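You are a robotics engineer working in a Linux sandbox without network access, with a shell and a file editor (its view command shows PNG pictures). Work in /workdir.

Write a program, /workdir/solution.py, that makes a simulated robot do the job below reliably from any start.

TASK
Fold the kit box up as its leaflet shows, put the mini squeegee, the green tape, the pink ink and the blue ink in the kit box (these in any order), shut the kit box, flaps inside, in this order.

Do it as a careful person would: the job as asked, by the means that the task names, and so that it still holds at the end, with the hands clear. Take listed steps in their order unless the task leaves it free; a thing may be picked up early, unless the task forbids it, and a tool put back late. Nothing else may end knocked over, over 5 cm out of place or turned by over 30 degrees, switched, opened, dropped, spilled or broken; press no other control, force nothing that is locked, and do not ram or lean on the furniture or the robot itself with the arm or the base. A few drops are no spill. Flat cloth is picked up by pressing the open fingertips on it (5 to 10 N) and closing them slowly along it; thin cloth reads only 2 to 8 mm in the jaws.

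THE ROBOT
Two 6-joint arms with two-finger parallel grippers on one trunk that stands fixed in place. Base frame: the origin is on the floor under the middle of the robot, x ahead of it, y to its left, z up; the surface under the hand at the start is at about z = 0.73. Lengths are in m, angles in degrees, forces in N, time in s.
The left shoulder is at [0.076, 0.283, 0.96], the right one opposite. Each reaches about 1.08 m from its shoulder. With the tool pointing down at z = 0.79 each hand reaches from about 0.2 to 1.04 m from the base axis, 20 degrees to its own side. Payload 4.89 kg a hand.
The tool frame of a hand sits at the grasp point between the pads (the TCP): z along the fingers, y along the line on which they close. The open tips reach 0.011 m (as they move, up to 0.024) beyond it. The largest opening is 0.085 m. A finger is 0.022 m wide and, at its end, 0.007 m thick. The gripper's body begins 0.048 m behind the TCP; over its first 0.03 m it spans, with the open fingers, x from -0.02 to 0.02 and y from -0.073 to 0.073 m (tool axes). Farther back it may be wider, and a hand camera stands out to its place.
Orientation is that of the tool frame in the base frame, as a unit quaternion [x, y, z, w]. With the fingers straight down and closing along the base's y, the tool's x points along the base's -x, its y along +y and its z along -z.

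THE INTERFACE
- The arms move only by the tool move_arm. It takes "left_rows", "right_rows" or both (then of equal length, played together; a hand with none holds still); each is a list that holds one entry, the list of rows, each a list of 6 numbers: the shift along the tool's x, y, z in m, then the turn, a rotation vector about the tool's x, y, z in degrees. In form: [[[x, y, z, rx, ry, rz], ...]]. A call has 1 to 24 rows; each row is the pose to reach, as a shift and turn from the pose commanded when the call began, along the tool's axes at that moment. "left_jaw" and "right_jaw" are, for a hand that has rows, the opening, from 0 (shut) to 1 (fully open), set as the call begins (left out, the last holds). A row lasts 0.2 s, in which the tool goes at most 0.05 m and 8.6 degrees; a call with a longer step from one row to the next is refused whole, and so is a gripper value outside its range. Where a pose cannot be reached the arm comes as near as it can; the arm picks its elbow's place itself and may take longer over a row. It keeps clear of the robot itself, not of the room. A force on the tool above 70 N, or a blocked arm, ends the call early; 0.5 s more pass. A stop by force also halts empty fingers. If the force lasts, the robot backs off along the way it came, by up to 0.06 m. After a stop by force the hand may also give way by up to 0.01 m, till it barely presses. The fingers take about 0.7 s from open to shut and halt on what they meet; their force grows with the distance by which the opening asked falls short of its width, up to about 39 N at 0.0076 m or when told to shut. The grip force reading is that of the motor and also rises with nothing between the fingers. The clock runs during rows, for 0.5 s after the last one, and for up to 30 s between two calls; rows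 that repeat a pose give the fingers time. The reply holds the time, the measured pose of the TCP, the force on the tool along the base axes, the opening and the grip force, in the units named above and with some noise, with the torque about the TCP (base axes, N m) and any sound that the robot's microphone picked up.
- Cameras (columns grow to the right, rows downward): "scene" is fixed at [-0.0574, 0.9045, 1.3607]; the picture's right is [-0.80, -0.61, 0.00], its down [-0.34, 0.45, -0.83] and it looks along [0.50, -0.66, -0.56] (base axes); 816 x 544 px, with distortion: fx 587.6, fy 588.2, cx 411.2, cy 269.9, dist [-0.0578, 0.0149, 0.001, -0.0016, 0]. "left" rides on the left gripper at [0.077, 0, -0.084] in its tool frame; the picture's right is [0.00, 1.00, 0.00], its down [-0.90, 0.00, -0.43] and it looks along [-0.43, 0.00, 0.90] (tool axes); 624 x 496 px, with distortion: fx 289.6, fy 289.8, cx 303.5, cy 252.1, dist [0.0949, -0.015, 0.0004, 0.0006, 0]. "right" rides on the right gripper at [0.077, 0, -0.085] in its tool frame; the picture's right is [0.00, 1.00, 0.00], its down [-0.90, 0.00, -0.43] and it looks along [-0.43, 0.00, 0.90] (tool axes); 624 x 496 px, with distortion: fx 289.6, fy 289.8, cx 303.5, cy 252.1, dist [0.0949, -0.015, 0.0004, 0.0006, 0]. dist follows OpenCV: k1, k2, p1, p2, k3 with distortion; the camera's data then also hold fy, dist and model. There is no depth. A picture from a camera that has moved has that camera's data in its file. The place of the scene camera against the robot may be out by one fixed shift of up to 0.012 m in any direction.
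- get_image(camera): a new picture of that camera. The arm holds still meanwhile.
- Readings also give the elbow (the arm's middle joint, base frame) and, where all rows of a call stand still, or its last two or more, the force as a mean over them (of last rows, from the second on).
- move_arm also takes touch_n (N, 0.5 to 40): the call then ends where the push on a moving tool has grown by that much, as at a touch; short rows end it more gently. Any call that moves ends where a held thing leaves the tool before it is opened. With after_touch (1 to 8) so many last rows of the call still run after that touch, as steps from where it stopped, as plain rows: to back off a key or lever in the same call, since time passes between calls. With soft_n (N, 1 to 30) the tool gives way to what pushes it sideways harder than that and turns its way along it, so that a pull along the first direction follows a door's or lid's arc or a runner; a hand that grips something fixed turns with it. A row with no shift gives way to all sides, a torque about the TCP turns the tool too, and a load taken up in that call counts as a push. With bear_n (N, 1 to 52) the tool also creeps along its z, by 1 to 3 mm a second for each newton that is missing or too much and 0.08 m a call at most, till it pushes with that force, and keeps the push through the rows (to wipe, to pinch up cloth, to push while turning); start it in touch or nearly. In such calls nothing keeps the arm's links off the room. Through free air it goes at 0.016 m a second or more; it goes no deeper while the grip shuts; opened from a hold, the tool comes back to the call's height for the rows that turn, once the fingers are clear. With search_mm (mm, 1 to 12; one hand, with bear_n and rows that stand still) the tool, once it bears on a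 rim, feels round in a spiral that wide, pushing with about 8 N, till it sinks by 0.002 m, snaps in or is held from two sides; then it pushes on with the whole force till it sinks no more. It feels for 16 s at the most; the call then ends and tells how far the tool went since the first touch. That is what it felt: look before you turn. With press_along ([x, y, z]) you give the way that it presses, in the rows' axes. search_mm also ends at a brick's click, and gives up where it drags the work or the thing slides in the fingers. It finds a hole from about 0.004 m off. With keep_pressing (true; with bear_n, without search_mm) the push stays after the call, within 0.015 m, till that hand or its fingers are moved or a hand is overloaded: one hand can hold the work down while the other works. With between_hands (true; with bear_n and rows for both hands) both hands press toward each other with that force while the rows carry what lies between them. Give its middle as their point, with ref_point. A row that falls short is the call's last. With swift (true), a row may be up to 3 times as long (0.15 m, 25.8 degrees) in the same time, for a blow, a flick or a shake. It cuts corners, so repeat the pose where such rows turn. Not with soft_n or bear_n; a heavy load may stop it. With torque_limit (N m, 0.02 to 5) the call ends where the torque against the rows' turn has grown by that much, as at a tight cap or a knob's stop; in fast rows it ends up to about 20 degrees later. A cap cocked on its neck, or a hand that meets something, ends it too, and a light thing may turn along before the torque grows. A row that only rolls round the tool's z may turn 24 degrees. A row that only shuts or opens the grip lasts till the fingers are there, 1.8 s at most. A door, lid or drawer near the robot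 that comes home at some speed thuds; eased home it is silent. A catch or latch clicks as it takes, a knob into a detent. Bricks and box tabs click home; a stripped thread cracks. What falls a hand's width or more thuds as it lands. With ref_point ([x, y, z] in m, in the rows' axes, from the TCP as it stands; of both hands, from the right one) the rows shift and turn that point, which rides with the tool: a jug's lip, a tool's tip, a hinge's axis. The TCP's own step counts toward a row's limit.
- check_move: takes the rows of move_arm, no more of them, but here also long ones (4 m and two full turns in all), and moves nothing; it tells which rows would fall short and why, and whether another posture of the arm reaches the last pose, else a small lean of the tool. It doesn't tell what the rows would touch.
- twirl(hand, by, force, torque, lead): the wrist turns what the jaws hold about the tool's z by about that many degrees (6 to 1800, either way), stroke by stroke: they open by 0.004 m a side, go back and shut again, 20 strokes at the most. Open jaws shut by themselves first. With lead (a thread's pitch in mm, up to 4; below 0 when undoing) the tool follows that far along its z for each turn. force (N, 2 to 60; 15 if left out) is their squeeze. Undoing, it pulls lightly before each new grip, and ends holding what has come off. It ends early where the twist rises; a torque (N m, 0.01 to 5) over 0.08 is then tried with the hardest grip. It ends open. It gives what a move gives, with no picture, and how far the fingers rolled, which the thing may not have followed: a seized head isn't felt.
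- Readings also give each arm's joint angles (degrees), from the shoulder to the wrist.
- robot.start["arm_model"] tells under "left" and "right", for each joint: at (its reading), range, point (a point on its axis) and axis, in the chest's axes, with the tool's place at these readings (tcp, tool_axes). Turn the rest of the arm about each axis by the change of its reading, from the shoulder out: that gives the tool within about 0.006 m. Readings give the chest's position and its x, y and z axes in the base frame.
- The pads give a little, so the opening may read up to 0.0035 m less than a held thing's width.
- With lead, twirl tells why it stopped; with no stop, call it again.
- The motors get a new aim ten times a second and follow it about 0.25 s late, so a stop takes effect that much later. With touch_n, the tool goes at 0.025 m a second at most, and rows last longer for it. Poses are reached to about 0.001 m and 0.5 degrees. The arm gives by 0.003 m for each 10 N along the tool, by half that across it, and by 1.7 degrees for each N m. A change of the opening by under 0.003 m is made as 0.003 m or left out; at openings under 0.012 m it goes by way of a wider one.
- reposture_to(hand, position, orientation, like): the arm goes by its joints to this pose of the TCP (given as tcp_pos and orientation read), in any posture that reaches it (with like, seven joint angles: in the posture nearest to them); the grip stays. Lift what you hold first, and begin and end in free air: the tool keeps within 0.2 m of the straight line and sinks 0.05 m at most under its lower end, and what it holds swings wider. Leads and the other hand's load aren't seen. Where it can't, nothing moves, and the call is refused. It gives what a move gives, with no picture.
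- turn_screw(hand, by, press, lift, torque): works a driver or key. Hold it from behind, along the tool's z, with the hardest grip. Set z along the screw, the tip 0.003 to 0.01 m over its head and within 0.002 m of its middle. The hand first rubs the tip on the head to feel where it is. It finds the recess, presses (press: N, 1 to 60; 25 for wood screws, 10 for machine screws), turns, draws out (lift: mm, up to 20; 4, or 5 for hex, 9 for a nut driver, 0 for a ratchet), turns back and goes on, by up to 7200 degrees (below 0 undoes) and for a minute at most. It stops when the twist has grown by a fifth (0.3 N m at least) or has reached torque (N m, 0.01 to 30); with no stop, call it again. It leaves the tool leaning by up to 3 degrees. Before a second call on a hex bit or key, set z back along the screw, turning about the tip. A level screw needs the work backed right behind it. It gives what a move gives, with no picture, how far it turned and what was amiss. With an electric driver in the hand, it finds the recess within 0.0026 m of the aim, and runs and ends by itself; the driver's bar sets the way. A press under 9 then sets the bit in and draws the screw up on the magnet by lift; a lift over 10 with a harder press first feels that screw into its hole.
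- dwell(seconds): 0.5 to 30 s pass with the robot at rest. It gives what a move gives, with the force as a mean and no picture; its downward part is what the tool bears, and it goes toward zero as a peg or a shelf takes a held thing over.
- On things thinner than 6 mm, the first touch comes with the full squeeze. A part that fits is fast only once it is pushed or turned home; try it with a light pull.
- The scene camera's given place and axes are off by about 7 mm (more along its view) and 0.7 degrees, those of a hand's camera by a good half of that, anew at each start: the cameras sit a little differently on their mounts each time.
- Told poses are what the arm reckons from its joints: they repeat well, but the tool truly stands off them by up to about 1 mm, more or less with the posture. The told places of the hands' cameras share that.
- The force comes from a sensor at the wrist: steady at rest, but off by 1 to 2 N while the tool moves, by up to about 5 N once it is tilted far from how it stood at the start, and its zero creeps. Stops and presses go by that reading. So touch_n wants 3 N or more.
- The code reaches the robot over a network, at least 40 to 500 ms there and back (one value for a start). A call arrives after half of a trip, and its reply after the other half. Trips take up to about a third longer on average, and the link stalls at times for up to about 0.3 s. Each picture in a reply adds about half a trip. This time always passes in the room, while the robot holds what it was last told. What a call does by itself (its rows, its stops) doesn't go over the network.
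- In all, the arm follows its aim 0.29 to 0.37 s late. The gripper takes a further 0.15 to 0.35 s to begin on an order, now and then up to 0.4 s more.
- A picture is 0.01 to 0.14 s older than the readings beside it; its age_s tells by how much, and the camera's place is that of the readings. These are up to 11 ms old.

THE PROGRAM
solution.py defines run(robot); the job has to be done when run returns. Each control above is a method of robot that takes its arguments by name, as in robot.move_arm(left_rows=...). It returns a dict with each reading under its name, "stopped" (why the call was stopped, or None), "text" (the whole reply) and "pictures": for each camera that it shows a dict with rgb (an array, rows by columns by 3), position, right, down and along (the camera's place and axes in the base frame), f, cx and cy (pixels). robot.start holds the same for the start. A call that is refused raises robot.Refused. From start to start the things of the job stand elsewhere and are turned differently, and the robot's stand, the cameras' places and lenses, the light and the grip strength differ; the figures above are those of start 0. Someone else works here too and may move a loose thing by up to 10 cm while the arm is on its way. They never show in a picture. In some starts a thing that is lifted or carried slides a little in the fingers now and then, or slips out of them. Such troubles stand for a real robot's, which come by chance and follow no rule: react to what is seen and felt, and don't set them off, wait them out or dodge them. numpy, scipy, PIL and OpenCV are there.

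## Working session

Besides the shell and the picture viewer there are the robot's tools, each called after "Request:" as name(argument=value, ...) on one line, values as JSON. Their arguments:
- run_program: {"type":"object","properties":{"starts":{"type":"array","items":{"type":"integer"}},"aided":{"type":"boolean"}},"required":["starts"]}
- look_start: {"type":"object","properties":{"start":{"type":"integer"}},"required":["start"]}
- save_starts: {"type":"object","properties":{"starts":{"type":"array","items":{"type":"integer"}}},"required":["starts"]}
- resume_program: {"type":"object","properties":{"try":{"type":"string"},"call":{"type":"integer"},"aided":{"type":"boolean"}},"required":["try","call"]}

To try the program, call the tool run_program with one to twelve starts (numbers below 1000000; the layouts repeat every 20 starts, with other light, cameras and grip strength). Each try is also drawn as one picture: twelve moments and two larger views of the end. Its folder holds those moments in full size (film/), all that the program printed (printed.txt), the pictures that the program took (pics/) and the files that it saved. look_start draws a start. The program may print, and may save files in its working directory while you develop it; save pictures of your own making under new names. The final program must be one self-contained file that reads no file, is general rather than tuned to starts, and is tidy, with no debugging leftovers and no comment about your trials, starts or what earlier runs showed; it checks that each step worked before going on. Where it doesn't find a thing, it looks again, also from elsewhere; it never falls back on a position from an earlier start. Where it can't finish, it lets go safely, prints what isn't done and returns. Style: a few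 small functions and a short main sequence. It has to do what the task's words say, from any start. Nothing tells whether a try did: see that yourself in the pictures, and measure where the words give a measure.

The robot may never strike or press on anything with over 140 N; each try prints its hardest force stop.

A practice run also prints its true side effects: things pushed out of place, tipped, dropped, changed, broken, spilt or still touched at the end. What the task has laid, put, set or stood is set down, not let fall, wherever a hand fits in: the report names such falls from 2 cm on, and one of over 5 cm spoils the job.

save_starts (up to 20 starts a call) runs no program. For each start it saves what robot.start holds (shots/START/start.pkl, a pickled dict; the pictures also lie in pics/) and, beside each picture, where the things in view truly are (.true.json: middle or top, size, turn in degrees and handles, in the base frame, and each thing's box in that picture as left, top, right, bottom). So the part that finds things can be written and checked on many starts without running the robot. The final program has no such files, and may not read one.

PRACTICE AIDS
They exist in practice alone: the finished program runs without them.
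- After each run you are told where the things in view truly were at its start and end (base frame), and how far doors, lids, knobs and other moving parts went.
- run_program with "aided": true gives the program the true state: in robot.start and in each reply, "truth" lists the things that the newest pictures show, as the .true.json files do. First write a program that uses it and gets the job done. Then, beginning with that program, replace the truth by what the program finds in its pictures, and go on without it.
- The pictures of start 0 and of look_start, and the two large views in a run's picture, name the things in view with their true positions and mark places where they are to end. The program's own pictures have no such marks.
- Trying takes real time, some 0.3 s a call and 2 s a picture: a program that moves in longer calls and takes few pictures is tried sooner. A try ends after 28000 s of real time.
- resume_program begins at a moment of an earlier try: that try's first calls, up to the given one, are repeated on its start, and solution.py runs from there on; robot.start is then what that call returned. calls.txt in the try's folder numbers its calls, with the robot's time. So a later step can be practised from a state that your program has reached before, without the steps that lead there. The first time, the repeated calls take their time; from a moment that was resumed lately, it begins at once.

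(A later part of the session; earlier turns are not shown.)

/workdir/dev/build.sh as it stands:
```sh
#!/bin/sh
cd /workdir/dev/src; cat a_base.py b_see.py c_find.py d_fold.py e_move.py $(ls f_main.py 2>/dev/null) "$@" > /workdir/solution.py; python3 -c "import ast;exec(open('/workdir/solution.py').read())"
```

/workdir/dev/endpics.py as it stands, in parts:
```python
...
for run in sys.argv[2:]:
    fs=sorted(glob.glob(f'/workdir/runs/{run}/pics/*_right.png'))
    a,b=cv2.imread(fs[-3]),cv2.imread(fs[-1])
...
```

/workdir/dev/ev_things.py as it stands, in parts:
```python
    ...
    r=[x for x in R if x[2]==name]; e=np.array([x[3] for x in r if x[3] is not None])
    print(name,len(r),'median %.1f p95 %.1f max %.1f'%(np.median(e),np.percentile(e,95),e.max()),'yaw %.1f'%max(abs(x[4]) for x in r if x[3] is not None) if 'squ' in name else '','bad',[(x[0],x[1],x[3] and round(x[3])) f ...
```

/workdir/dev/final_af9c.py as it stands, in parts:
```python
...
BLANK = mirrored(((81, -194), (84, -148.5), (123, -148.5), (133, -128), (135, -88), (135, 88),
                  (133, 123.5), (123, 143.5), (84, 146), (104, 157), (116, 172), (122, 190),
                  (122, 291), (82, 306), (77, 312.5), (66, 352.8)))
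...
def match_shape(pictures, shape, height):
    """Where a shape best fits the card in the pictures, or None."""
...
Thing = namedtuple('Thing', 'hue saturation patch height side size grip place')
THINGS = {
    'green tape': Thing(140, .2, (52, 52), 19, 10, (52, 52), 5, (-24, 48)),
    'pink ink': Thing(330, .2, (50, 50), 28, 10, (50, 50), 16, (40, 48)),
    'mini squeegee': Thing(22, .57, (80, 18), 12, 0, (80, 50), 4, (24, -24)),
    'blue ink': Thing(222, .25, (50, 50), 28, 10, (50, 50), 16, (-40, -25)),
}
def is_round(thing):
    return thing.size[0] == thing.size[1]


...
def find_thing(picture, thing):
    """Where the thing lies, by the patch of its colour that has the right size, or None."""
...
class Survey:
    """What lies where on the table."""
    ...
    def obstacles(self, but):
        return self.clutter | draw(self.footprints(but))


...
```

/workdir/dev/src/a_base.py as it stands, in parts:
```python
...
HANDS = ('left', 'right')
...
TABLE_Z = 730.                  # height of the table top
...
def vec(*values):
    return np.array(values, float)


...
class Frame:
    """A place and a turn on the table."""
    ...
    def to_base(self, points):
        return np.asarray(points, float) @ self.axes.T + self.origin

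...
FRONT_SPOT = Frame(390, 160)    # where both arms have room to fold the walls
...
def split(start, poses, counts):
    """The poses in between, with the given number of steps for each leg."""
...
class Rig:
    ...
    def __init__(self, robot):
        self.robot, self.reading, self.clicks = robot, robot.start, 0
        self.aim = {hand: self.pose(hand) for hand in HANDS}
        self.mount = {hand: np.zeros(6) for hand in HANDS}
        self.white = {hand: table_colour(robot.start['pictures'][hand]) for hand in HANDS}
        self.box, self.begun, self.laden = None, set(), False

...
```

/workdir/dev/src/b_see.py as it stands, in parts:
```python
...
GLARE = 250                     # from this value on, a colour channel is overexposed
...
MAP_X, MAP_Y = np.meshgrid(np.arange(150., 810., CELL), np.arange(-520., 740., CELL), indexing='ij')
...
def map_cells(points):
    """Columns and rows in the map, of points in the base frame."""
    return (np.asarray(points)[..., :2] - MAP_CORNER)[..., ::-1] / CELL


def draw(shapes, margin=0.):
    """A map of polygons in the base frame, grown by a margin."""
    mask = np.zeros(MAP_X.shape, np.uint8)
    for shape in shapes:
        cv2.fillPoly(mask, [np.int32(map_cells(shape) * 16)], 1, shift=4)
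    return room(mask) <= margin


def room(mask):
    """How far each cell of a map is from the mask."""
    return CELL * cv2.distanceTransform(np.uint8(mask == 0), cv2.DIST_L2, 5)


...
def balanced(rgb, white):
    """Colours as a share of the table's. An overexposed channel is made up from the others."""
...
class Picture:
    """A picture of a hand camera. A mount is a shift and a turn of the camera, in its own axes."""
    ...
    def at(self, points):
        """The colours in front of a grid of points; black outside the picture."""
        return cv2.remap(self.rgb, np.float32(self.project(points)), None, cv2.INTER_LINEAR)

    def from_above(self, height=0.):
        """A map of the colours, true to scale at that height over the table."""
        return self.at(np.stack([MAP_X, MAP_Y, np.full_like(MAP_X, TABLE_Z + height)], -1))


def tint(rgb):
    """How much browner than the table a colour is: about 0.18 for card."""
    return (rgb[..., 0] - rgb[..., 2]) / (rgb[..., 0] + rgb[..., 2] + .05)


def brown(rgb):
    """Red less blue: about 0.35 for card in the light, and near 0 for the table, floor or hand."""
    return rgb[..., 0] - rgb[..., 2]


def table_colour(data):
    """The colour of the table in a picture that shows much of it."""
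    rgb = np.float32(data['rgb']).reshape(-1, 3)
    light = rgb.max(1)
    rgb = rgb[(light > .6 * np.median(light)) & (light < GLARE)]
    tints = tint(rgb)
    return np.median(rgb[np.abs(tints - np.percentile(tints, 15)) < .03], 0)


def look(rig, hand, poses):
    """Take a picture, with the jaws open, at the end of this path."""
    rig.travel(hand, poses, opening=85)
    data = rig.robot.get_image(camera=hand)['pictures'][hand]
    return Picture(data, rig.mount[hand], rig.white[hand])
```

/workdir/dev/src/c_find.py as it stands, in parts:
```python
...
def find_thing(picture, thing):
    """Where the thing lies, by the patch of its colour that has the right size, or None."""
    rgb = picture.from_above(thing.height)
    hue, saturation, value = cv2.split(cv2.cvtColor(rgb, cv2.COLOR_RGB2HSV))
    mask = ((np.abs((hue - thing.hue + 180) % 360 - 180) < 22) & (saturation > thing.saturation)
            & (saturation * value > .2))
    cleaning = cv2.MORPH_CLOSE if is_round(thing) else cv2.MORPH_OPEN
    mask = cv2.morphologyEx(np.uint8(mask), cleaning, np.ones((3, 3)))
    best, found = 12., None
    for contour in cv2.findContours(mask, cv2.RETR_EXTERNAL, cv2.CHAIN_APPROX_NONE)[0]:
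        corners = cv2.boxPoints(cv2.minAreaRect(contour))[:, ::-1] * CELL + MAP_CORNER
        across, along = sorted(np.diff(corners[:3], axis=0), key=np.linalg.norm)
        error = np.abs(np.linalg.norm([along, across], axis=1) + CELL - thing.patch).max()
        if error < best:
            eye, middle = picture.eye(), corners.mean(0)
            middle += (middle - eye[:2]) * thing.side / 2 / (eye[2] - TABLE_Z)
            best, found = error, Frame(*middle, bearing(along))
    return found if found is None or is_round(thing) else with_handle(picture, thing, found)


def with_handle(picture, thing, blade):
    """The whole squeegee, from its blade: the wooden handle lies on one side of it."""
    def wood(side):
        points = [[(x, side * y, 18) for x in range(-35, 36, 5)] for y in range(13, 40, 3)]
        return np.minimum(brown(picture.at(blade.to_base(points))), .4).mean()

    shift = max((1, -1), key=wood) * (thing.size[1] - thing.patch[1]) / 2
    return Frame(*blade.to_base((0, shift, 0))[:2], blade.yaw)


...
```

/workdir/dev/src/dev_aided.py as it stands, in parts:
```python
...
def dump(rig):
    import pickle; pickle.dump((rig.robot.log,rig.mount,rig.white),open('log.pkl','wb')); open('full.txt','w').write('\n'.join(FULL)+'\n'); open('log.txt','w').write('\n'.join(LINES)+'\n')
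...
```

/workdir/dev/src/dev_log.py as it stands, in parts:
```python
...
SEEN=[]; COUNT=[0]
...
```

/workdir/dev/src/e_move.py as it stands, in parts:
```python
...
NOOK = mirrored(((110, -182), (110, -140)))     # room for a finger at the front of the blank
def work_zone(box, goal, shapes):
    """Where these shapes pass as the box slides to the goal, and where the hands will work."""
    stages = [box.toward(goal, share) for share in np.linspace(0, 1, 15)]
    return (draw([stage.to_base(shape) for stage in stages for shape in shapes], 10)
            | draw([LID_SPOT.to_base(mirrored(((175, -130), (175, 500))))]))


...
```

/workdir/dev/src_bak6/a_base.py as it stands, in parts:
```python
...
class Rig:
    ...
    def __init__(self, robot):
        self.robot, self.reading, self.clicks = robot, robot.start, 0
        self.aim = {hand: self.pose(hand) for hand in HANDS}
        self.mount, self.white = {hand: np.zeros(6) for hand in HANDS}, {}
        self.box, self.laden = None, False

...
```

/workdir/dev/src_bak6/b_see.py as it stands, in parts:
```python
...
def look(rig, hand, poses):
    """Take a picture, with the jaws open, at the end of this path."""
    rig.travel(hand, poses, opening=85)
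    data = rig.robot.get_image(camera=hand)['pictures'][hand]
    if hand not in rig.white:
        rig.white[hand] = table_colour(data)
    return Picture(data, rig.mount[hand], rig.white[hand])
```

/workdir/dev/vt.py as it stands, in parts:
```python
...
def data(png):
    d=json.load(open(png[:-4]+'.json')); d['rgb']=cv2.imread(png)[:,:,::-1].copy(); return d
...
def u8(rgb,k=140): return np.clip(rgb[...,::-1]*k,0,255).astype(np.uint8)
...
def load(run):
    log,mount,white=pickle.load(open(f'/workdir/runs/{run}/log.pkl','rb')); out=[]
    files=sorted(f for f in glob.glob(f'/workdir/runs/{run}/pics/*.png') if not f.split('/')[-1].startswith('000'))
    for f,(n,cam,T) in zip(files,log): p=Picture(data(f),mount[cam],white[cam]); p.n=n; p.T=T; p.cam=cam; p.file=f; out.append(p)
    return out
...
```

```bash
cd /workdir/dev; cat > shadow.py <<'E'
import sys,glob,json,pickle,os
os.environ['OMP_NUM_THREADS']='1'
exec(open('/workdir/dev/vt.py').read()); exec(open('/workdir/dev/src/f_main.py').read())
cv2.setNumThreads(1)
from multiprocessing import Pool
def harsh(D,gain):
    D=dict(D); D['rgb']=np.uint8(np.clip(np.float32(D['rgb'])*gain+.5,0,255)); return D
def job(a):
    run,k,br=a
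    d=f'/workdir/runs/{run}'; SEEN=pickle.load(open(d+'/seen.pkl','rb'))
    files=[f for f in sorted(glob.glob(d+'/pics/*.png')) if not f.split('/')[-1].startswith('000')]
    gain=k*vec(br**-.5,1,br**.5)
    white={h:table_colour(harsh(data(f'{d}/pics/000_{h}.png'),gain)) for h in HANDS}
    white0={h:table_colour(data(f'{d}/pics/000_{h}.png')) for h in HANDS}
    def back(a,g=gain,w=white):
        if a[0]=='pic': p=Picture(harsh(data(files[a[1]]),g),a[3].copy(),w[a[2]]); p.file=files[a[1]][-13:-4]; return p
        if a[0]=='frame': return Frame(*a[1:])
        if a[0]=='thing': return Thing(*a[1])
        if a[0]=='list': return [back(x,g,w) for x in a[1]]
        return a[1]
    bad=[]; worst=0; last=None
    for name,args,res in SEEN:
        A=[back(x) for x in args]; r=globals()[name](*A); p=A[0][0] if isinstance(A[0],list) else A[0]
        if name=='Survey':
            s=Survey(*[back(x,1.,white0) for x in args])
            near=(MAP_X>200)&(MAP_X<620)&(MAP_Y>-380)&(MAP_Y<450)
            extra=(r.clutter&~s.clutter&near).sum()*4/100; lost=(~r.clutter&s.clutter&near).sum()*4/100
            if set(s.things)-set(r.things): bad.append(f'{p.file} miss {[n[:5] for n in set(s.things)-set(r.things)]}')
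            if extra>60 or lost>60: bad.append(f'{p.file} clutter+{extra:.0f}-{lost:.0f}')
            continue
        res=back(res)
        if name=='shows_card':
            if r!=res: bad.append(f'{p.file} card {A[2][:2]} {res}>{r}')
        elif name=='find_thing':
            if res is None and r is not None and 0: bad.append(f'{p.file} new{A[1].hue}')
            if res is not None and r is None and p.position[2]<TABLE_Z+310: bad.append(f'{p.file} lost{A[1].hue}')
            if res and r and not r.near(res,5): bad.append(f'{p.file} thing{A[1].hue} {np.linalg.norm(r.origin-res.origin):.0f}')
        else:
            if res is not None and r is None: bad.append(f'{p.file} {name} None')
            elif res and r:
                e=np.linalg.norm(r.origin-res.origin)
                if name=='fit_edges': worst=max(worst,e)
                if e>(1.5 if name=='fit_edges' else 9): bad.append(f'{p.file} {name} {e:.1f}')
    return f"{run[9:]} x{k} b/r{br} R{white['right'].round()} fit{worst:.1f} bad{len(bad)} "+'; '.join(bad[:5])
if __name__=='__main__':
    jobs=eval(sys.argv[1])
    with Pool(os.cpu_count()) as P:
        for l in P.imap(job,jobs): print(l,flush=True)
E
nproc; time python3 shadow.py "[('115_start%d'%s,k,br) for s in (249,1197,1163,1166,1066) for k,br in ((1.1,1),(1.1,1.2),(1.1,.8),(1.25,1))]+[('115_start1155',k,br) for k,br in ((.7,1),(1,.8),(1.7,1),(1.9,1.6))]"
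```

```text
2
249 x1.1 b/r1 R[177. 196. 205.] fit4.7 bad6 006_right fit_edges 4.7; 199_right fit_edges 2.1; 403_right thing22 32; 409_right thing22 32; 412_right thing22 32
249 x1.1 b/r1.2 R[157. 190. 218.] fit3.5 bad8 006_right fit_edges 3.5; 199_right fit_edges None; 371_right lost330; 400_right thing140 5; 403_right thing22 32
249 x1.1 b/r0.8 R[199. 197. 185.] fit4.9 bad7 006_right fit_edges 4.9; 199_right fit_edges 2.0; 400_right thing140 5; 403_right thing22 32; 409_right thing22 32
249 x1.25 b/r1 R[193. 214. 224.] fit3.5 bad26 006_right match_shape None; 006_right fit_edges 3.5; 023_right match_shape None; 046_right match_shape None; 046_right thing140 7
1197 x1.1 b/r1 R[158. 185. 198.] fit0.8 bad0 
1197 x1.1 b/r1.2 R[143. 182. 213.] fit2.4 bad2 194_right fit_edges 2.4; 395_right thing22 32
1197 x1.1 b/r0.8 R[180. 186. 179.] fit0.5 bad0 
1197 x1.25 b/r1 R[176. 204. 219.] fit6.5 bad3 194_right fit_edges 6.5; 379_right thing22 30; 395_right thing22 32
1163 x1.1 b/r1 R[189. 186. 177.] fit0.9 bad0 
1163 x1.1 b/r1.2 R[172. 185. 193.] fit0.8 bad0 
1163 x1.1 b/r0.8 R[205. 180. 153.] fit1.0 bad1 030_right thing330 5
1163 x1.25 b/r1 R[208. 204. 195.] fit2.5 bad4 023_right thing330 6; 030_right thing330 6; 186_right fit_edges 1.7; 232_right fit_edges 2.5
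1166 x1.1 b/r1 R[169. 163. 153.] fit0.6 bad0 
1166 x1.1 b/r1.2 R[155. 163. 167.] fit0.6 bad0 
1166 x1.1 b/r0.8 R[187. 161. 135.] fit0.6 bad0 
1166 x1.25 b/r1 R[189. 181. 170.] fit1.4 bad0 
1066 x1.1 b/r1 R[179. 185. 189.] fit5.7 bad1 006_right fit_edges 5.7
1066 x1.1 b/r1.2 R[163. 184. 207.] fit5.7 bad1 006_right fit_edges 5.7
1066 x1.1 b/r0.8 R[200. 185. 169.] fit5.7 bad1 006_right fit_edges 5.7
1066 x1.25 b/r1 R[201. 208. 213.] fit5.7 bad1 006_right fit_edges 5.7
1155 x0.7 b/r1 R[83. 78. 69.] fit0.1 bad1 006_right fit_edges None
1155 x1 b/r0.8 R[133. 111.  89.] fit0.0 bad2 006_right fit_edges None; 394_right miss ['mini ']
1155 x1.7 b/r1 R[202. 189. 167.] fit4.2 bad5 006_right fit_edges None; 150_right fit_edges 4.2; 195_right fit_edges 3.0; 352_right lost330; 394_right thing22 34
1155 x1.9 b/r1.6 R[174. 205. 231.] fit6.2 bad18 006_right fit_edges 4.1; 066_right thing330 7; 066_right clutter+2-76; 094_right fit_edges 1.7; 112_right fit_edges 6.2
real	6m40.573s
user	10m25.341s
sys	1m33.249s
```

```bash
cd /workdir/dev; python3 - <<'E'
s=open('shadow.py').read()
s=s.replace("        if a[0]=='list': return [back(x,g,w) for x in a[1]]","""        if a[0]=='list':
            L=[back(x,g,w) for x in a[1]]
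            for p in L: p.mount=L[0].mount
            return L""")
open('shadow.py','w').write(s)
E
cat > /tmp/handle.py <<'E'
import sys,glob,json,pickle,os
exec(open('/workdir/dev/vt.py').read()); exec(open('/workdir/dev/src/f_main.py').read())
T=[]
def with_handle(picture, thing, blade):
    def wood(side):
        points = [[(x, side * y, 18) for x in range(-35, 36, 5)] for y in range(13, 40, 3)]
        c=picture.at(blade.to_base(points))
        return np.minimum(brown(c), .4).mean(), np.median(c.reshape(-1,3),0)
    a,b=sorted((wood(1),wood(-1)),key=lambda v:-v[0])
    if abs(blade.origin[0]-400)<80 and abs(blade.origin[1]-25)<80:
        print(picture.file,'z%.0f'%(picture.position[2]-730),'%.2f %.2f'%(a[0],b[0]),a[1],b[1])
        pts=np.array([[(x,y,15) for x in np.arange(-60,60,.6)] for y in np.arange(-55,55,.6)])
        T.append(u8(picture.at(blade.to_base(pts)),170))
    return blade
for run in ('115_start249','115_start1197','115_start1163','115_start1155'):
    d=f'/workdir/runs/{run}'; SEEN=pickle.load(open(d+'/seen.pkl','rb'))
    files=[f for f in sorted(glob.glob(d+'/pics/*.png')) if not f.split('/')[-1].startswith('000')]
    w=table_colour(data(f'{d}/pics/000_right.png'))
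    for name,args,res in SEEN:
        if name=='find_thing' and args[1][1][0]==22 and res[0]=='frame':
            p=Picture(data(files[args[0][1]]),args[0][3],w); p.file=run[9:]+' '+files[args[0][1]][-13:-10]
            find_thing(p,Thing(*args[1][1]))
while len(T)%6: T.append(T[0]*0)
cv2.imwrite('/tmp/h.png',np.vstack([np.hstack(T[i:i+6]) for i in range(0,len(T),6)]))
E
python3 /tmp/handle.py
```

```text
249 397 z330 0.39 0.38 [1.37 1.14 0.9 ] [1.68 1.42 1.14]
249 400 z545 0.39 0.34 [1.31 1.09 0.85] [1.62 1.42 1.2 ]
249 403 z279 0.39 0.38 [1.68 1.41 1.12] [1.25 1.04 0.81]
249 406 z279 0.39 0.38 [1.37 1.14 0.89] [1.69 1.42 1.14]
249 409 z279 0.40 0.38 [1.68 1.41 1.1 ] [1.26 1.06 0.83]
249 412 z279 0.40 0.39 [1.71 1.41 1.11] [1.32 1.11 0.87]
249 422 z330 0.40 0.38 [1.7  1.41 1.11] [1.28 1.07 0.84]
249 424 z544 0.39 0.32 [1.34 1.11 0.87] [1.61 1.42 1.21]
249 438 z329 0.40 0.01 [1.7  1.38 1.04] [0.91 0.82 0.68]
249 440 z545 0.39 0.05 [1.66 1.41 1.13] [0.87 0.85 0.69]
1197 377 z329 0.40 0.30 [1.54 1.25 0.91] [0.91 0.75 0.59]
1197 379 z545 0.40 0.32 [1.65 1.37 1.04] [0.96 0.79 0.62]
1197 393 z330 0.40 0.30 [1.54 1.24 0.91] [0.9  0.74 0.58]
1197 395 z545 0.40 0.33 [1.68 1.4  1.06] [0.99 0.82 0.65]
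1163 420 z451 0.40 0.34 [1.65 1.28 0.92] [0.98 0.81 0.63]
1163 436 z544 0.39 0.31 [1.41 1.26 0.98] [0.9  0.74 0.57]
1155 379 z330 0.40 0.35 [1.59 1.35 0.98] [0.95 0.77 0.58]
1155 394 z330 0.40 0.38 [1.66 1.4  1.02] [1.03 0.82 0.62]
```

View /tmp/h.png

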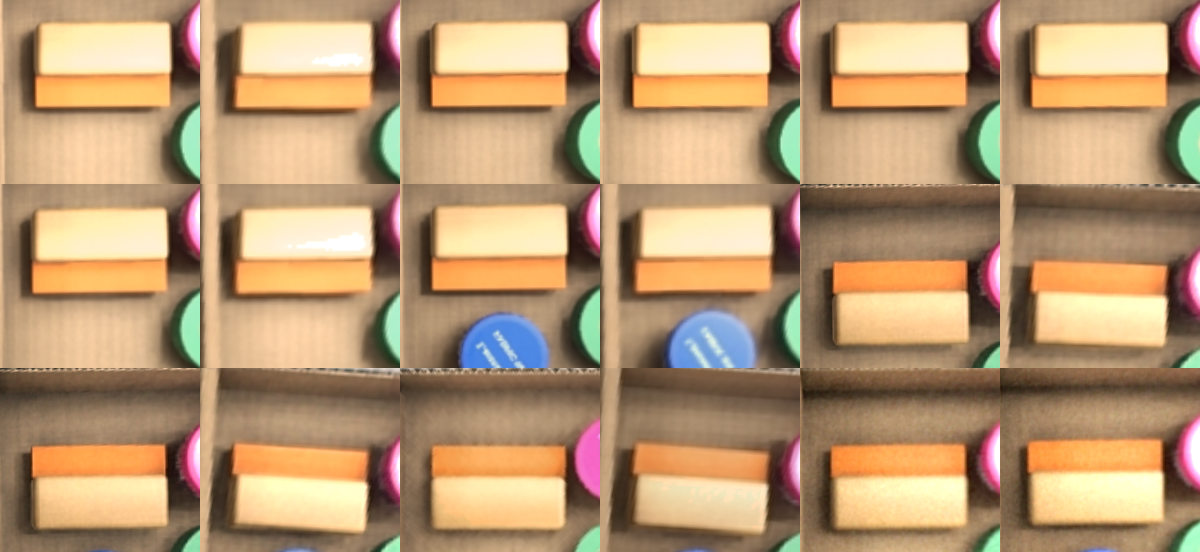

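```bash
cd /workdir/dev; cat > /tmp/handle2.py <<'E'
import sys,glob,json,pickle,os
exec(open('/workdir/dev/vt.py').read()); exec(open('/workdir/dev/src/f_main.py').read())
cv2.setNumThreads(1)
from multiprocessing import Pool
OUT=[]
def with_handle(picture, thing, blade):
    C=[picture.at(blade.to_base([[(x, side * y, 18) for x in range(-35, 36, 5)] for y in range(13, 40, 3)])) for side in (1,-1)]
    pts=np.array([[(x,y,15) for x in np.arange(-60,60,1.)] for y in np.arange(-55,55,1.)])
    OUT.append((picture.file,picture.position[2]-730,C,u8(picture.at(blade.to_base(pts)),150)))
    return blade
def job(d):
    OUT.clear()
    w=table_colour(data(f'{d}/pics/000_right.png'))
    for f in sorted(glob.glob(d+'/pics/*_right.png'))[1:]:
        D=data(f); z=D['position'][2]*1000-730
        if abs(z-400)<8 and abs(D['along'][1])>.1 and abs(D['along'][1])<.3: continue
        p=Picture(D,np.zeros(6),w); p.file=d.split('/')[-1].replace('_start','/')+' '+f[-13:-10]
        find_thing(p,THINGS['mini squeegee'])
    return list(OUT)
ds=[d for d in sorted(glob.glob('/workdir/runs/*_start*')) if int(d.split('/')[-1][:3]) in (87,88,89,90,99,104,115) and len(glob.glob(d+'/pics/*.png'))>30]
with Pool(2) as P: R=sum(P.map(job,ds),[])
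pickle.dump(R,open('/tmp/handle.pkl','wb')); print(len(ds),len(R))
E
time python3 /tmp/handle2.py; cat > /tmp/handle3.py <<'E'
import pickle,numpy as np,cv2
R=pickle.load(open('/tmp/handle.pkl','rb'))
S={'old':lambda c:np.minimum(c[...,0]-c[...,2],.4).mean(),'b+g':lambda c:(c[...,0]-c[...,2]+c[...,1]).mean(),'2b+g':lambda c:(c[...,0]-c[...,2]+.5*c[...,1]).mean(),'b':lambda c:(c[...,0]-c[...,2]).mean()}
M={k:np.array([f(r[2][0])-f(r[2][1]) for r in R]) for k,f in S.items()}
sg=np.sign(M['2b+g'])
for k in S: m=np.sort(M[k]*sg); print(k,m[:10].round(2),'p5 %.2f median %.2f'%(np.percentile(m,5),np.median(m)))
o=np.argsort(np.minimum(M['b+g']*sg,np.abs(M['2b+g'])))[:16]; T=[]
for i in o:
    im=R[i][3] if sg[i]>0 else R[i][3][::-1]; im=cv2.resize(np.ascontiguousarray(im),(160,147)); cv2.putText(im,R[i][0][4:]+' %.2f'%(M['b+g'][i]*sg[i]),(2,12),0,.45,(0,0,255),1); T.append(im)
cv2.imwrite('/tmp/h.png',np.vstack([np.hstack(T[:8]),np.hstack(T[8:])]))
E
python3 /tmp/handle3.py
```

```text
48 1367
old [-0.12 -0.1  -0.08 -0.08 -0.06 -0.06 -0.05 -0.05 -0.05 -0.04] p5 0.03 median 0.39
b+g [-0.18 -0.12 -0.06  0.1   0.15  0.16  0.17  0.18  0.19  0.2 ] p5 0.65 median 0.86
2b+g [0.04 0.04 0.05 0.07 0.08 0.08 0.09 0.12 0.13 0.15] p5 0.45 median 0.74
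b [-0.13 -0.06 -0.06 -0.05 -0.04 -0.03 -0.02 -0.02 -0.02 -0.01] p5 0.23 median 0.64
real	1m25.848s
user	2m6.680s
sys	0m15.564s
```

View /tmp/h.png

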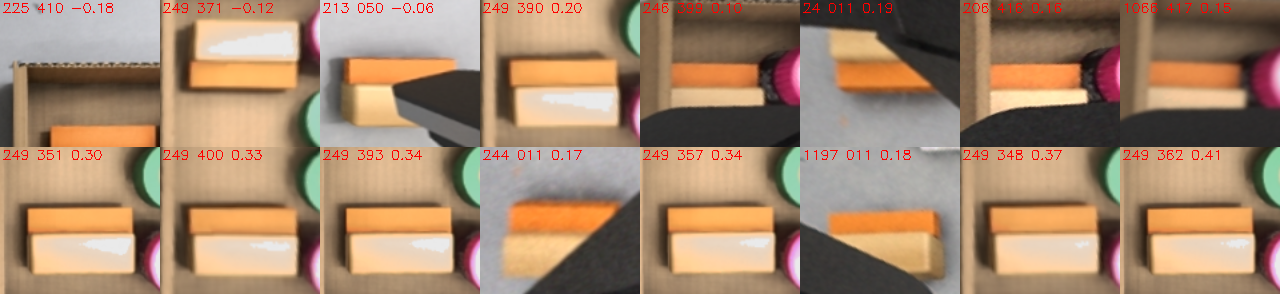

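```bash
cd /workdir/dev; cat > /tmp/handle4.py <<'E'
import pickle,numpy as np,cv2
R=pickle.load(open('/tmp/handle.pkl','rb'))
y=lambda c:c[...,0]+c[...,1]-c[...,2]
S={'f.8':lambda c:np.maximum(y(c),.8).mean(),'f1':lambda c:np.maximum(y(c),1).mean(),'f1.1':lambda c:np.maximum(y(c),1.1).mean(),'b+g':lambda c:y(c).mean()}
M={k:np.array([f(r[2][0])-f(r[2][1]) for r in R]) for k,f in S.items()}
sg=np.sign(M['f1'])
for k in S: m=np.sort(M[k]*sg); print(k,m[:10].round(2),'p5 %.2f median %.2f'%(np.percentile(m,5),np.median(m)))
print([(R[i][0],round(R[i][1])) for i in np.argsort(np.abs(M['f1']))[:10]])
B=[]
for r in R:
    c=np.float32(r[3][50:61,30:90]).reshape(-1,3)/150; B.append(np.median(np.ptp(c,axis=1)))
B=np.array(B); o=np.argsort(B)[:16]; print([(R[i][0],round(R[i][1]),round(float(B[i]),2)) for i in o], np.median(B))
T=[]
for i in o:
    im=cv2.resize(R[i][3],(160,147)); cv2.putText(im,R[i][0][4:]+' %.2f'%B[i],(2,12),0,.45,(0,0,255),1); T.append(im)
cv2.imwrite('/tmp/h.png',np.vstack([np.hstack(T[:8]),np.hstack(T[8:])]))
E
python3 /tmp/handle4.py
```

```text
f.8 [-0.16  0.08  0.1   0.12  0.16  0.2   0.21  0.29  0.3   0.32] p5 0.64 median 0.85
f1 [0.01 0.03 0.11 0.11 0.14 0.17 0.18 0.19 0.29 0.32] p5 0.56 median 0.80
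f1.1 [-0.02  0.01  0.05  0.07  0.1   0.17  0.18  0.23  0.28  0.28] p5 0.48 median 0.76
b+g [-0.66 -0.19 -0.06  0.1   0.12  0.15  0.16  0.17  0.18  0.18] p5 0.64 median 0.86
[('089/214 011', 324), ('099/234 011', 324), ('104/249 371', 544), ('099/225 410', 330), ('088/210 011', 325), ('087/24 011', 322), ('088/213 050', 291), ('104/249 390', 544), ('104/249 351', 279), ('104/246 399', 290)]
[('099/225 410', 330, 0.36), ('088/211 011', 325, 0.82), ('090/202 379', 545, 0.83), ('090/202 377', 329, 0.83), ('090/202 395', 544, 0.85), ('090/202 397', 330, 0.85), ('087/35 011', 325, 0.86), ('115/1163 436', 544, 0.86), ('115/1163 414', 329, 0.86), ('099/234 434', 545, 0.87), ('099/236 381', 291, 0.88), ('115/1155 011', 325, 0.89), ('090/202 393', 330, 0.89), ('099/234 450', 544, 0.89), ('099/220 006', 545, 0.9), ('099/234 432', 330, 0.9)] 1.1733333
```

View /tmp/h.png

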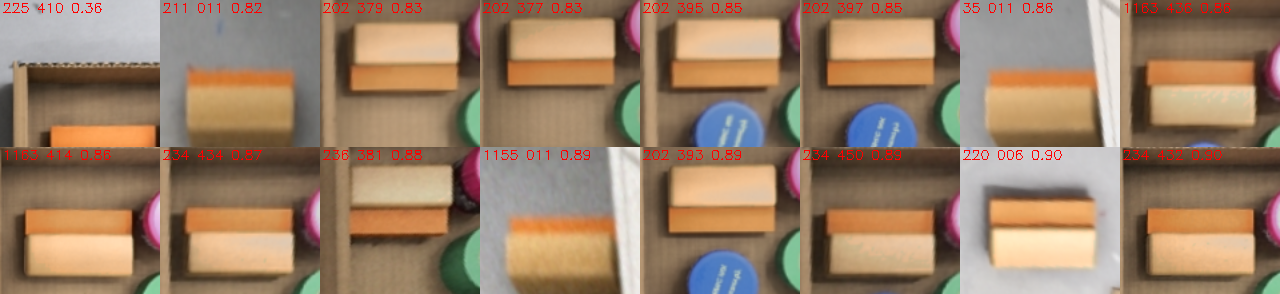

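```bash
cd /workdir/dev; python3 - <<'E'
def sub(f,a,b):
    s=open(f).read(); assert s.count(a)==1,(f,a,s.count(a)); open(f,'w').write(s.replace(a,b))
sub('src/c_find.py','''    mask = ((np.abs((hue - thing.hue + 180) % 360 - 180) < 22) & (saturation > thing.saturation)
            & (saturation * value > .2))''','''    mask = ((np.abs((hue - thing.hue + 180) % 360 - 180) < 22)
            & (saturation * np.minimum(value, 1) > thing.saturation))''')
sub('src/c_find.py','''    """The whole squeegee, from its blade: the wooden handle lies on one side of it."""''','''    """The whole squeegee, from its blade: the bright, yellowish handle lies on one side of it."""''')
sub('src/c_find.py','''        return np.minimum(brown(picture.at(blade.to_base(points))), .4).mean()''','''        return np.maximum(picture.at(blade.to_base(points)) @ (1, 1, -1), .9).mean()''')
E
./build.sh; cp ../solution.py /tmp/new.py; cat > /tmp/cmp.py <<'E'
import sys,glob,json,pickle,os,numpy as np,cv2
cv2.setNumThreads(1)
from multiprocessing import Pool
O={};N={}; exec(open('/workdir/dev/final_v3.py').read(),O); exec(open('/tmp/new.py').read(),N)
def data(png):
    d=json.load(open(png[:-4]+'.json')); d['rgb']=cv2.imread(png)[:,:,::-1].copy(); return d
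def job(d):
    fs=sorted(glob.glob(d+'/pics/*_right.png')); out=[]; cl=None
    wo,wn=O['table_colour'](data(fs[1])),N['table_colour'](data(fs[0]))
    for f in fs[1:]:
        D=data(f); z=D['position'][2]*1000-730
        kind='survey' if z>480 else 'tray' if abs(z-330)<3 and D['along'][1]>.4 else 'aim' if 270<z<305 else None
        if not kind: continue
        po,pn=O['Picture'](D,np.zeros(6),wo),N['Picture'](D,np.zeros(6),wn)
        for name in O['THINGS']:
            a,b=O['find_thing'](po,O['THINGS'][name]),N['find_thing'](pn,N['THINGS'][name])
            if kind=='aim':
                if not any(v is not None and np.linalg.norm(v.origin[:2]-pn.position[:2])<130 for v in (a,b)): continue
            out.append((d.split('/')[-1].replace('_start','/')+' '+f[-13:-10],kind,name,a and tuple(a.origin[:2]),b and tuple(b.origin[:2])))
    P=[[M['Picture'](data(f),np.zeros(6),w) for f in fs[1:3]] for M,w in ((O,wo),(N,wn))]
    bo,bn=[M['match_shape'](p,M['BLANK'],3) for M,p in zip((O,N),P)]
    so,sn=O['Survey'](P[0],bo),N['Survey'](P[1],bo)
    X,Y=N['MAP_X'],N['MAP_Y']; near=(X<640)&(Y>-400)&(Y<480)
    cl=(d[-3:],round(float(wn.mean()/wo.mean()),2),bn and round(float(np.linalg.norm(bo.origin-bn.origin))),int((sn.clutter&~so.clutter&near).sum()*.04),int((~sn.clutter&so.clutter&near).sum()*.04))
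    return out,cl
ds=[d for d in sorted(glob.glob('/workdir/runs/*_start*')) if int(d.split('/')[-1][:3]) in (87,88,89,90,99,104,115) and len(glob.glob(d+'/pics/*.png'))>30]
with Pool(2) as P: Q=P.map(job,ds)
R=sum((q[0] for q in Q),[]); pickle.dump(R,open('/tmp/cmp.pkl','wb'))
print('clutter (run, white ratio, box shift, cm2 more, cm2 less)',sorted((q[1] for q in Q),key=lambda c:-c[3]-c[4])[:8])
for kind in ('survey','tray','aim'):
    for name in O['THINGS']:
        A=[r for r in R if r[1]==kind and r[2]==name]; both=[r for r in A if r[3] and r[4]]
        e=np.array([np.linalg.norm(np.subtract(r[3],r[4])) for r in both])
        lost=[r[0] for r in A if r[3] and not r[4]]
        print(kind,name,'both',len(both),'p95 %.1f'%np.percentile(e,95),'far',[(r[0],round(x)) for r,x in zip(both,e) if x>4][:4],'gained',sum(1 for r in A if r[4] and not r[3]),'lost',len(lost),lost[:3])
E
time python3 /tmp/cmp.py
```

```text
clutter (run, white ratio, box shift, cm2 more, cm2 less) [('229', 0.82, 0, 0, 435), ('205', 0.88, 0, 0, 97), ('210', 0.88, 0, 0, 53), ('219', 0.97, 0, 0, 52), ('211', 0.94, 0, 0, 27), ('227', 0.83, 0, 0, 25), ('212', 0.83, 0, 0, 24), ('225', 0.86, 0, 2, 21)]
survey green tape both 694 p95 1.4 far [] gained 2 lost 29 ['087/35 009', '087/35 025', '087/35 045']
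survey pink ink both 776 p95 1.0 far [] gained 3 lost 21 ['088/209 380', '088/210 362', '088/212 043']
survey mini squeegee both 877 p95 1.4 far [('090/202 379', 31), ('104/240 395', 4), ('104/249 336', 32), ('104/249 348', 32)] gained 13 lost 0 []
survey blue ink both 838 p95 1.0 far [] gained 1 lost 0 []
tray green tape both 292 p95 1.0 far [] gained 0 lost 0 []
tray pink ink both 227 p95 1.0 far [] gained 1 lost 1 ['104/240 416']
tray mini squeegee both 218 p95 1.4 far [('104/247 290', 5), ('104/247 363', 5), ('104/249 346', 32), ('104/249 357', 32)] gained 3 lost 0 []
tray blue ink both 140 p95 1.0 far [] gained 0 lost 0 []
aim green tape both 82 p95 1.0 far [] gained 0 lost 0 []
aim pink ink both 96 p95 1.0 far [] gained 0 lost 0 []
aim mini squeegee both 108 p95 21.2 far [('104/249 339', 32), ('104/249 351', 32), ('104/249 362', 33), ('104/249 393', 33)] gained 0 lost 0 []
aim blue ink both 128 p95 1.0 far [] gained 0 lost 0 []
real	6m19.357s
user	9m31.339s
sys	2m28.341s
```

```bash
cd /workdir/dev; python3 - <<'E'
def sub(f,a,b):
    s=open(f).read(); assert s.count(a)==1,(f,a,s.count(a)); open(f,'w').write(s.replace(a,b))
s=open('src/b_see.py').read(); i=s.index('def table_colour'); j=s.index('def look(')
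s=s[:i]+'''def colour_cast(data):
    """The colour of what is grey in a picture, leaving out the dark and the overexposed."""
    rgb = np.float32(data['rgb']).reshape(-1, 3)
    light = rgb.max(1)
    rgb = rgb[(light > .6 * np.median(light)) & (light < GLARE)]
    tints = tint(rgb)
    return np.median(rgb[np.abs(tints - np.percentile(tints, 15)) < .03], 0)


def table_colour(data, cast):
    """The colour of the table in a picture that shows much of it."""
    rgb = balanced(data['rgb'][:300], cast)
    light = rgb.mean(-1)
    return cast * np.median(light[(light > .6 * np.median(light)) & (np.abs(tint(rgb)) < .04)])


'''+s[j:]
open('src/b_see.py','w').write(s)
sub('src/b_see.py','''    return Picture(data, rig.mount''','''    if hand not in rig.white:
        rig.white[hand] = table_colour(data, colour_cast(rig.robot.start['pictures'][hand]))
    return Picture(data, rig.mount''')
sub('src/a_base.py','''        self.mount = {hand: np.zeros(6) for hand in HANDS}
        self.white = {hand: table_colour(robot.start['pictures'][hand]) for hand in HANDS}
''','''        self.mount, self.white = {hand: np.zeros(6) for hand in HANDS}, {}
''')
E
./build.sh; cp ../solution.py /tmp/new.py; cat > /tmp/floor.py <<'E'
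import glob,json,numpy as np,cv2
exec(open('/tmp/new.py').read()); O={}; exec(open('/workdir/dev/final_v3.py').read(),O)
def data(png):
    d=json.load(open(png[:-4]+'.json')); d['rgb']=cv2.imread(png)[:,:,::-1].copy(); return d
ds=[d for d in sorted(glob.glob('/workdir/runs/*_start*')) if int(d.split('/')[-1][:3]) in (87,88,89,90,99,104,115) and len(glob.glob(d+'/pics/*.png'))>30]
R=[]
for d in ds:
    fs=sorted(glob.glob(d+'/pics/*_right.png')); s=int(d.split('start')[1])
    w=table_colour(data(fs[1]),colour_cast(data(fs[0]))); wo=O['table_colour'](data(fs[1]))
    edge=245 if s%20 in (0,5,6,7,10,12,14,16) else 295 if s%20 in (2,9,11,13,19) else 195
    P=[Picture(data(f),np.zeros(6),w) for f in fs[1:3]]; fl=[];tb=[];ims=[]
    for p in P:
        rgb=cv2.blur(p.from_above(),(2,2)); L=rgb.mean(-1); ims.append(rgb)
        m=(MAP_X<edge-12)&(L>.05)&(np.abs(MAP_Y)<400)&(np.ptp(rgb,axis=-1)<.15*L); fl.append(np.percentile(L[m],90) if m.any() else 0)
    m=(MAP_X>edge+10)&(MAP_X<560)&(MAP_Y>-400)&(MAP_Y<0); L=ims[0].mean(-1)
    R.append((max(fl),np.percentile(L[m&(np.ptp(ims[0],axis=-1)<.15*L)],10),s,w.mean()/wo.mean(),tint(w)-tint(wo),ims))
R.sort(key=lambda r:-r[0])
for r in R[:8]+R[-2:]: print('floor p90 %.2f table p10 %.2f start %d'%r[:3])
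print('least table p10',sorted((round(float(r[1]),2),r[2]) for r in R)[:5]); print('white ratio',min(r[3] for r in R),max(r[3] for r in R),'tint',min(r[4] for r in R),max(r[4] for r in R))
cv2.imwrite('/tmp/h.png',np.vstack([np.hstack([np.uint8(np.clip(im[::-1,::-1,::-1]*170,0,255)) for im in r[5]]) for r in R[:2]]))
E
python3 /tmp/floor.py
```

```text
floor p90 0.78 table p10 0.84 start 230
floor p90 0.75 table p10 0.84 start 246
floor p90 0.71 table p10 0.87 start 240
floor p90 0.70 table p10 0.89 start 222
floor p90 0.65 table p10 0.88 start 226
floor p90 0.64 table p10 0.80 start 227
floor p90 0.64 table p10 0.92 start 211
floor p90 0.64 table p10 0.92 start 219
floor p90 0.00 table p10 0.91 start 1163
floor p90 0.00 table p10 0.89 start 1197
least table p10 [(0.79, 207), (0.8, 218), (0.8, 227), (0.82, 247), (0.83, 201)]
white ratio 0.99497384 1.0139306 tint -0.003863193 0.013624724
```

View /tmp/h.png

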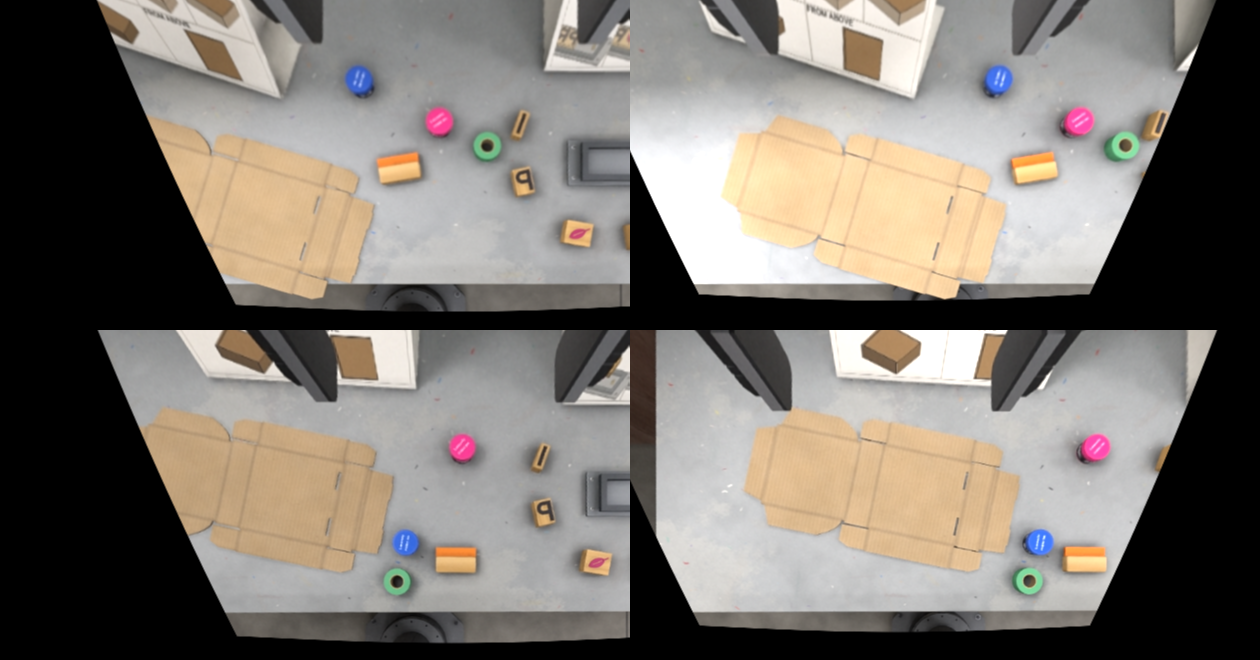

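```bash
cd /workdir/dev; cat > /tmp/floor2.py <<'E'
import glob,json,numpy as np,cv2
cv2.setNumThreads(1)
from multiprocessing import Pool
exec(open('/tmp/new.py').read())
def data(png):
    d=json.load(open(png[:-4]+'.json')); d['rgb']=cv2.imread(png)[:,:,::-1].copy(); return d
ds=[d for d in sorted(glob.glob('/workdir/runs/*_start*')) if int(d.split('/')[-1][:3]) in (83,87,88,89,90,99,104,115) and len(glob.glob(d+'/pics/*.png'))>30]
def job(d):
    fs=sorted(glob.glob(d+'/pics/*_right.png')); s=int(d.split('start')[1])
    w=table_colour(data(fs[1]),colour_cast(data(fs[0])))
    edge=245 if s%20 in (0,5,6,7,10,12,14,16) else 295 if s%20 in (2,9,11,13,19) else 195
    if edge==195: return None
    P=[Picture(data(f),np.zeros(6),w) for f in fs[1:3]]; b=match_shape(P,BLANK,3); S=Survey(P,b)
    zone=work_zone(b,FRONT_SPOT,[BLANK,NOOK]); ok=(room(S.obstacles(None))>34)&(room(zone)>=30)&(MAP_Y>-380)
    off=ok&(MAP_X<edge+25); own=draw([b.to_base(BLANK)],20)
    return s,edge,int((~S.clutter&(MAP_X<edge-12)&~own).sum()*.04),int(off.sum()),(MAP_X[off].max(),MAP_Y[off].min(),MAP_Y[off].max()) if off.any() else None
with Pool(2) as P: R=[r for r in P.map(job,ds) if r]
print(len(R),'runs; (start, edge, floor cm2 taken as table, cells usable as a place off the table)'); print([r for r in R if r[2]>2 or r[3]])
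E
python3 /tmp/floor2.py; sed -i "s/wo,wn=O\['table_colour'\](data(fs\[1\])),N\['table_colour'\](data(fs\[0\]))/wo,wn=O['table_colour'](data(fs[1])),N['table_colour'](data(fs[1]),N['colour_cast'](data(fs[0])))/" /tmp/cmp.py; time python3 /tmp/cmp.py
```

```text
37 runs; (start, edge, floor cm2 taken as table, cells usable as a place off the table)
[(65, 245, 26, 0, None), (67, 245, 35, 0, None), (210, 245, 22, 0, None), (211, 295, 219, 0, None), (212, 245, 6, 0, None), (214, 245, 84, 0, None), (219, 295, 116, 0, None), (205, 245, 29, 0, None), (207, 245, 41, 0, None), (225, 245, 28, 0, None), (227, 245, 91, 0, None), (229, 295, 7, 0, None), (230, 245, 110, 0, None), (232, 245, 30, 0, None), (234, 245, 5, 0, None), (245, 245, 65, 0, None), (247, 245, 12, 0, None)]
clutter (run, white ratio, box shift, cm2 more, cm2 less) [('225', 1.0, 0, 2, 1), ('208', 1.0, 0, 2, 0), ('212', 1.0, 0, 1, 0), ('249', 1.0, 4, 1, 0), ('t24', 1.0, 0, 0, 0), ('t35', 1.0, 0, 0, 0), ('209', 1.0, 0, 0, 0), ('210', 1.0, 0, 0, 0)]
survey green tape both 720 p95 1.0 far [] gained 3 lost 3 ['089/215 009', '115/1166 082', '115/1166 251']
survey pink ink both 795 p95 0.7 far [] gained 2 lost 2 ['090/203 046', '090/206 088']
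survey mini squeegee both 877 p95 1.4 far [('090/202 379', 31), ('104/240 395', 4), ('104/249 336', 32), ('104/249 348', 32)] gained 13 lost 0 []
survey blue ink both 838 p95 1.4 far [] gained 1 lost 0 []
tray green tape both 292 p95 1.0 far [] gained 0 lost 0 []
tray pink ink both 227 p95 0.7 far [] gained 1 lost 1 ['104/240 416']
tray mini squeegee both 218 p95 1.6 far [('104/247 290', 5), ('104/247 363', 5), ('104/249 346', 32), ('104/249 357', 32)] gained 3 lost 0 []
tray blue ink both 140 p95 1.0 far [] gained 0 lost 0 []
aim green tape both 82 p95 0.0 far [] gained 0 lost 0 []
aim pink ink both 96 p95 0.2 far [] gained 0 lost 0 []
aim mini squeegee both 108 p95 21.5 far [('104/249 339', 33), ('104/249 351', 32), ('104/249 362', 33), ('104/249 393', 33)] gained 0 lost 0 []
aim blue ink both 128 p95 1.0 far [] gained 0 lost 0 []
real	6m28.580s
user	9m47.346s
sys	2m31.951s
```

```bash
cd /workdir/dev; cat > /tmp/round.py <<'E'
import glob,json,numpy as np,cv2,pickle
cv2.setNumThreads(1)
from multiprocessing import Pool
exec(open('/tmp/new.py').read())
def data(png):
    d=json.load(open(png[:-4]+'.json')); d['rgb']=cv2.imread(png)[:,:,::-1].copy(); return d
ds=[d for d in sorted(glob.glob('/workdir/runs/*_start*')) if int(d.split('/')[-1][:3]) in (83,87,88,89,90,99,104,115) and len(glob.glob(d+'/pics/*.png'))>30]
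def job(d):
    fs=sorted(glob.glob(d+'/pics/*_right.png')); w=table_colour(data(fs[1]),colour_cast(data(fs[0])))
    J=[json.load(open(f[:-4]+'.json')) for f in fs]
    tr=[i for i,D in enumerate(J) if abs(D['position'][2]*1000-730-330)<3 and D['along'][1]>.4]
    i=[i for i in tr if i+1<len(J) and J[i+1]['position'][2]>1.25][-1]
    out=[]
    for k in (i,i+1):
        p=Picture(data(fs[k]),np.zeros(6),w)
        for name,t in THINGS.items():
            c=vec(398+t.place[0],27+t.place[1]); col,row=np.int32(map_cells(c))
            out.append((d.split('/')[-1].replace('_start','/')+' '+fs[k][-13:-10],k-i,name,p.from_above(t.height)[row-30:row+30,col-30:col+30].copy()))
    return out
with Pool(2) as P: R=sum(P.map(job,ds),[])
pickle.dump(R,open('/tmp/round.pkl','wb'))
E
python3 /tmp/round.py; cat > /tmp/round2.py <<'E'
import pickle,numpy as np,cv2
exec(open('/tmp/new.py').read())
R=pickle.load(open('/tmp/round.pkl','rb'))
def err(rgb,thing):
    hue, saturation, value = cv2.split(cv2.cvtColor(rgb, cv2.COLOR_RGB2HSV))
    mask = ((np.abs((hue - thing.hue + 180) % 360 - 180) < 22) & (saturation * np.minimum(value, 1) > thing.saturation))
    mask = cv2.morphologyEx(np.uint8(mask), cv2.MORPH_CLOSE if is_round(thing) else cv2.MORPH_OPEN, np.ones((3, 3)))
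    C=cv2.findContours(mask, cv2.RETR_EXTERNAL, cv2.CHAIN_APPROX_NONE)[0]
    if not C: return 99,mask
    e=np.array(sorted(cv2.minAreaRect(max(C,key=cv2.contourArea))[1])[::-1])*2+2-thing.patch
    return e[np.abs(e).argmax()],mask
T=[]
for name,t in THINGS.items():
    for v in (0,1):
        A=[(err(r[3],t),r) for r in R if r[1]==v and r[2]==name]; e=np.array([a[0][0] for a in A])
        print(name,'tray' if v==0 else 'survey',len(e),np.percentile(e,[0,10,50,90,100]).round(1),'over',(np.abs(e)>=12).sum())
        for i in np.argsort(-np.abs(e))[:2]:
            (x,m),r=A[i]; im=cv2.resize(np.uint8(np.clip(r[3][...,::-1]*150,0,255)),(156,156)); cv2.drawContours(im,cv2.findContours(cv2.resize(m,(156,156),interpolation=0),0,1)[0],-1,(0,255,255),1)
            cv2.putText(im,r[0][4:]+' %.0f'%x,(2,12),0,.45,(0,0,255),1); T.append(im)
cv2.imwrite('/tmp/h.png',np.vstack([np.hstack(T[:8]),np.hstack(T[8:])]))
E
python3 /tmp/round2.py
```

```text
multiprocessing.pool.RemoteTraceback: 
"""
Traceback (most recent call last):
  File "/tmp/round.py", line 12, in job
    i=[i for i in tr if i+1<len(J) and J[i+1]['position'][2]>1.25][-1]
      ~~~~~~~~~~~~~~~~~~~~~~~~~~~~~~~~~~~~~~~~~~~~~~~~~~~~~~~~~~~~^^^^
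IndexError: list index out of range
"""

The above exception was the direct cause of the following exception:

Traceback (most recent call last):
  File "/tmp/round.py", line 20, in <module>
    with Pool(2) as P: R=sum(P.map(job,ds),[])
                             ~~~~~^^^^^^^^
IndexError: list index out of range
Traceback (most recent call last):
  File "/tmp/round2.py", line 3, in <module>
    R=pickle.load(open('/tmp/round.pkl','rb'))
                  ~~~~^^^^^^^^^^^^^^^^^^^^^^^
FileNotFoundError: [Errno 2] No such file or directory: '/tmp/round.pkl'
```

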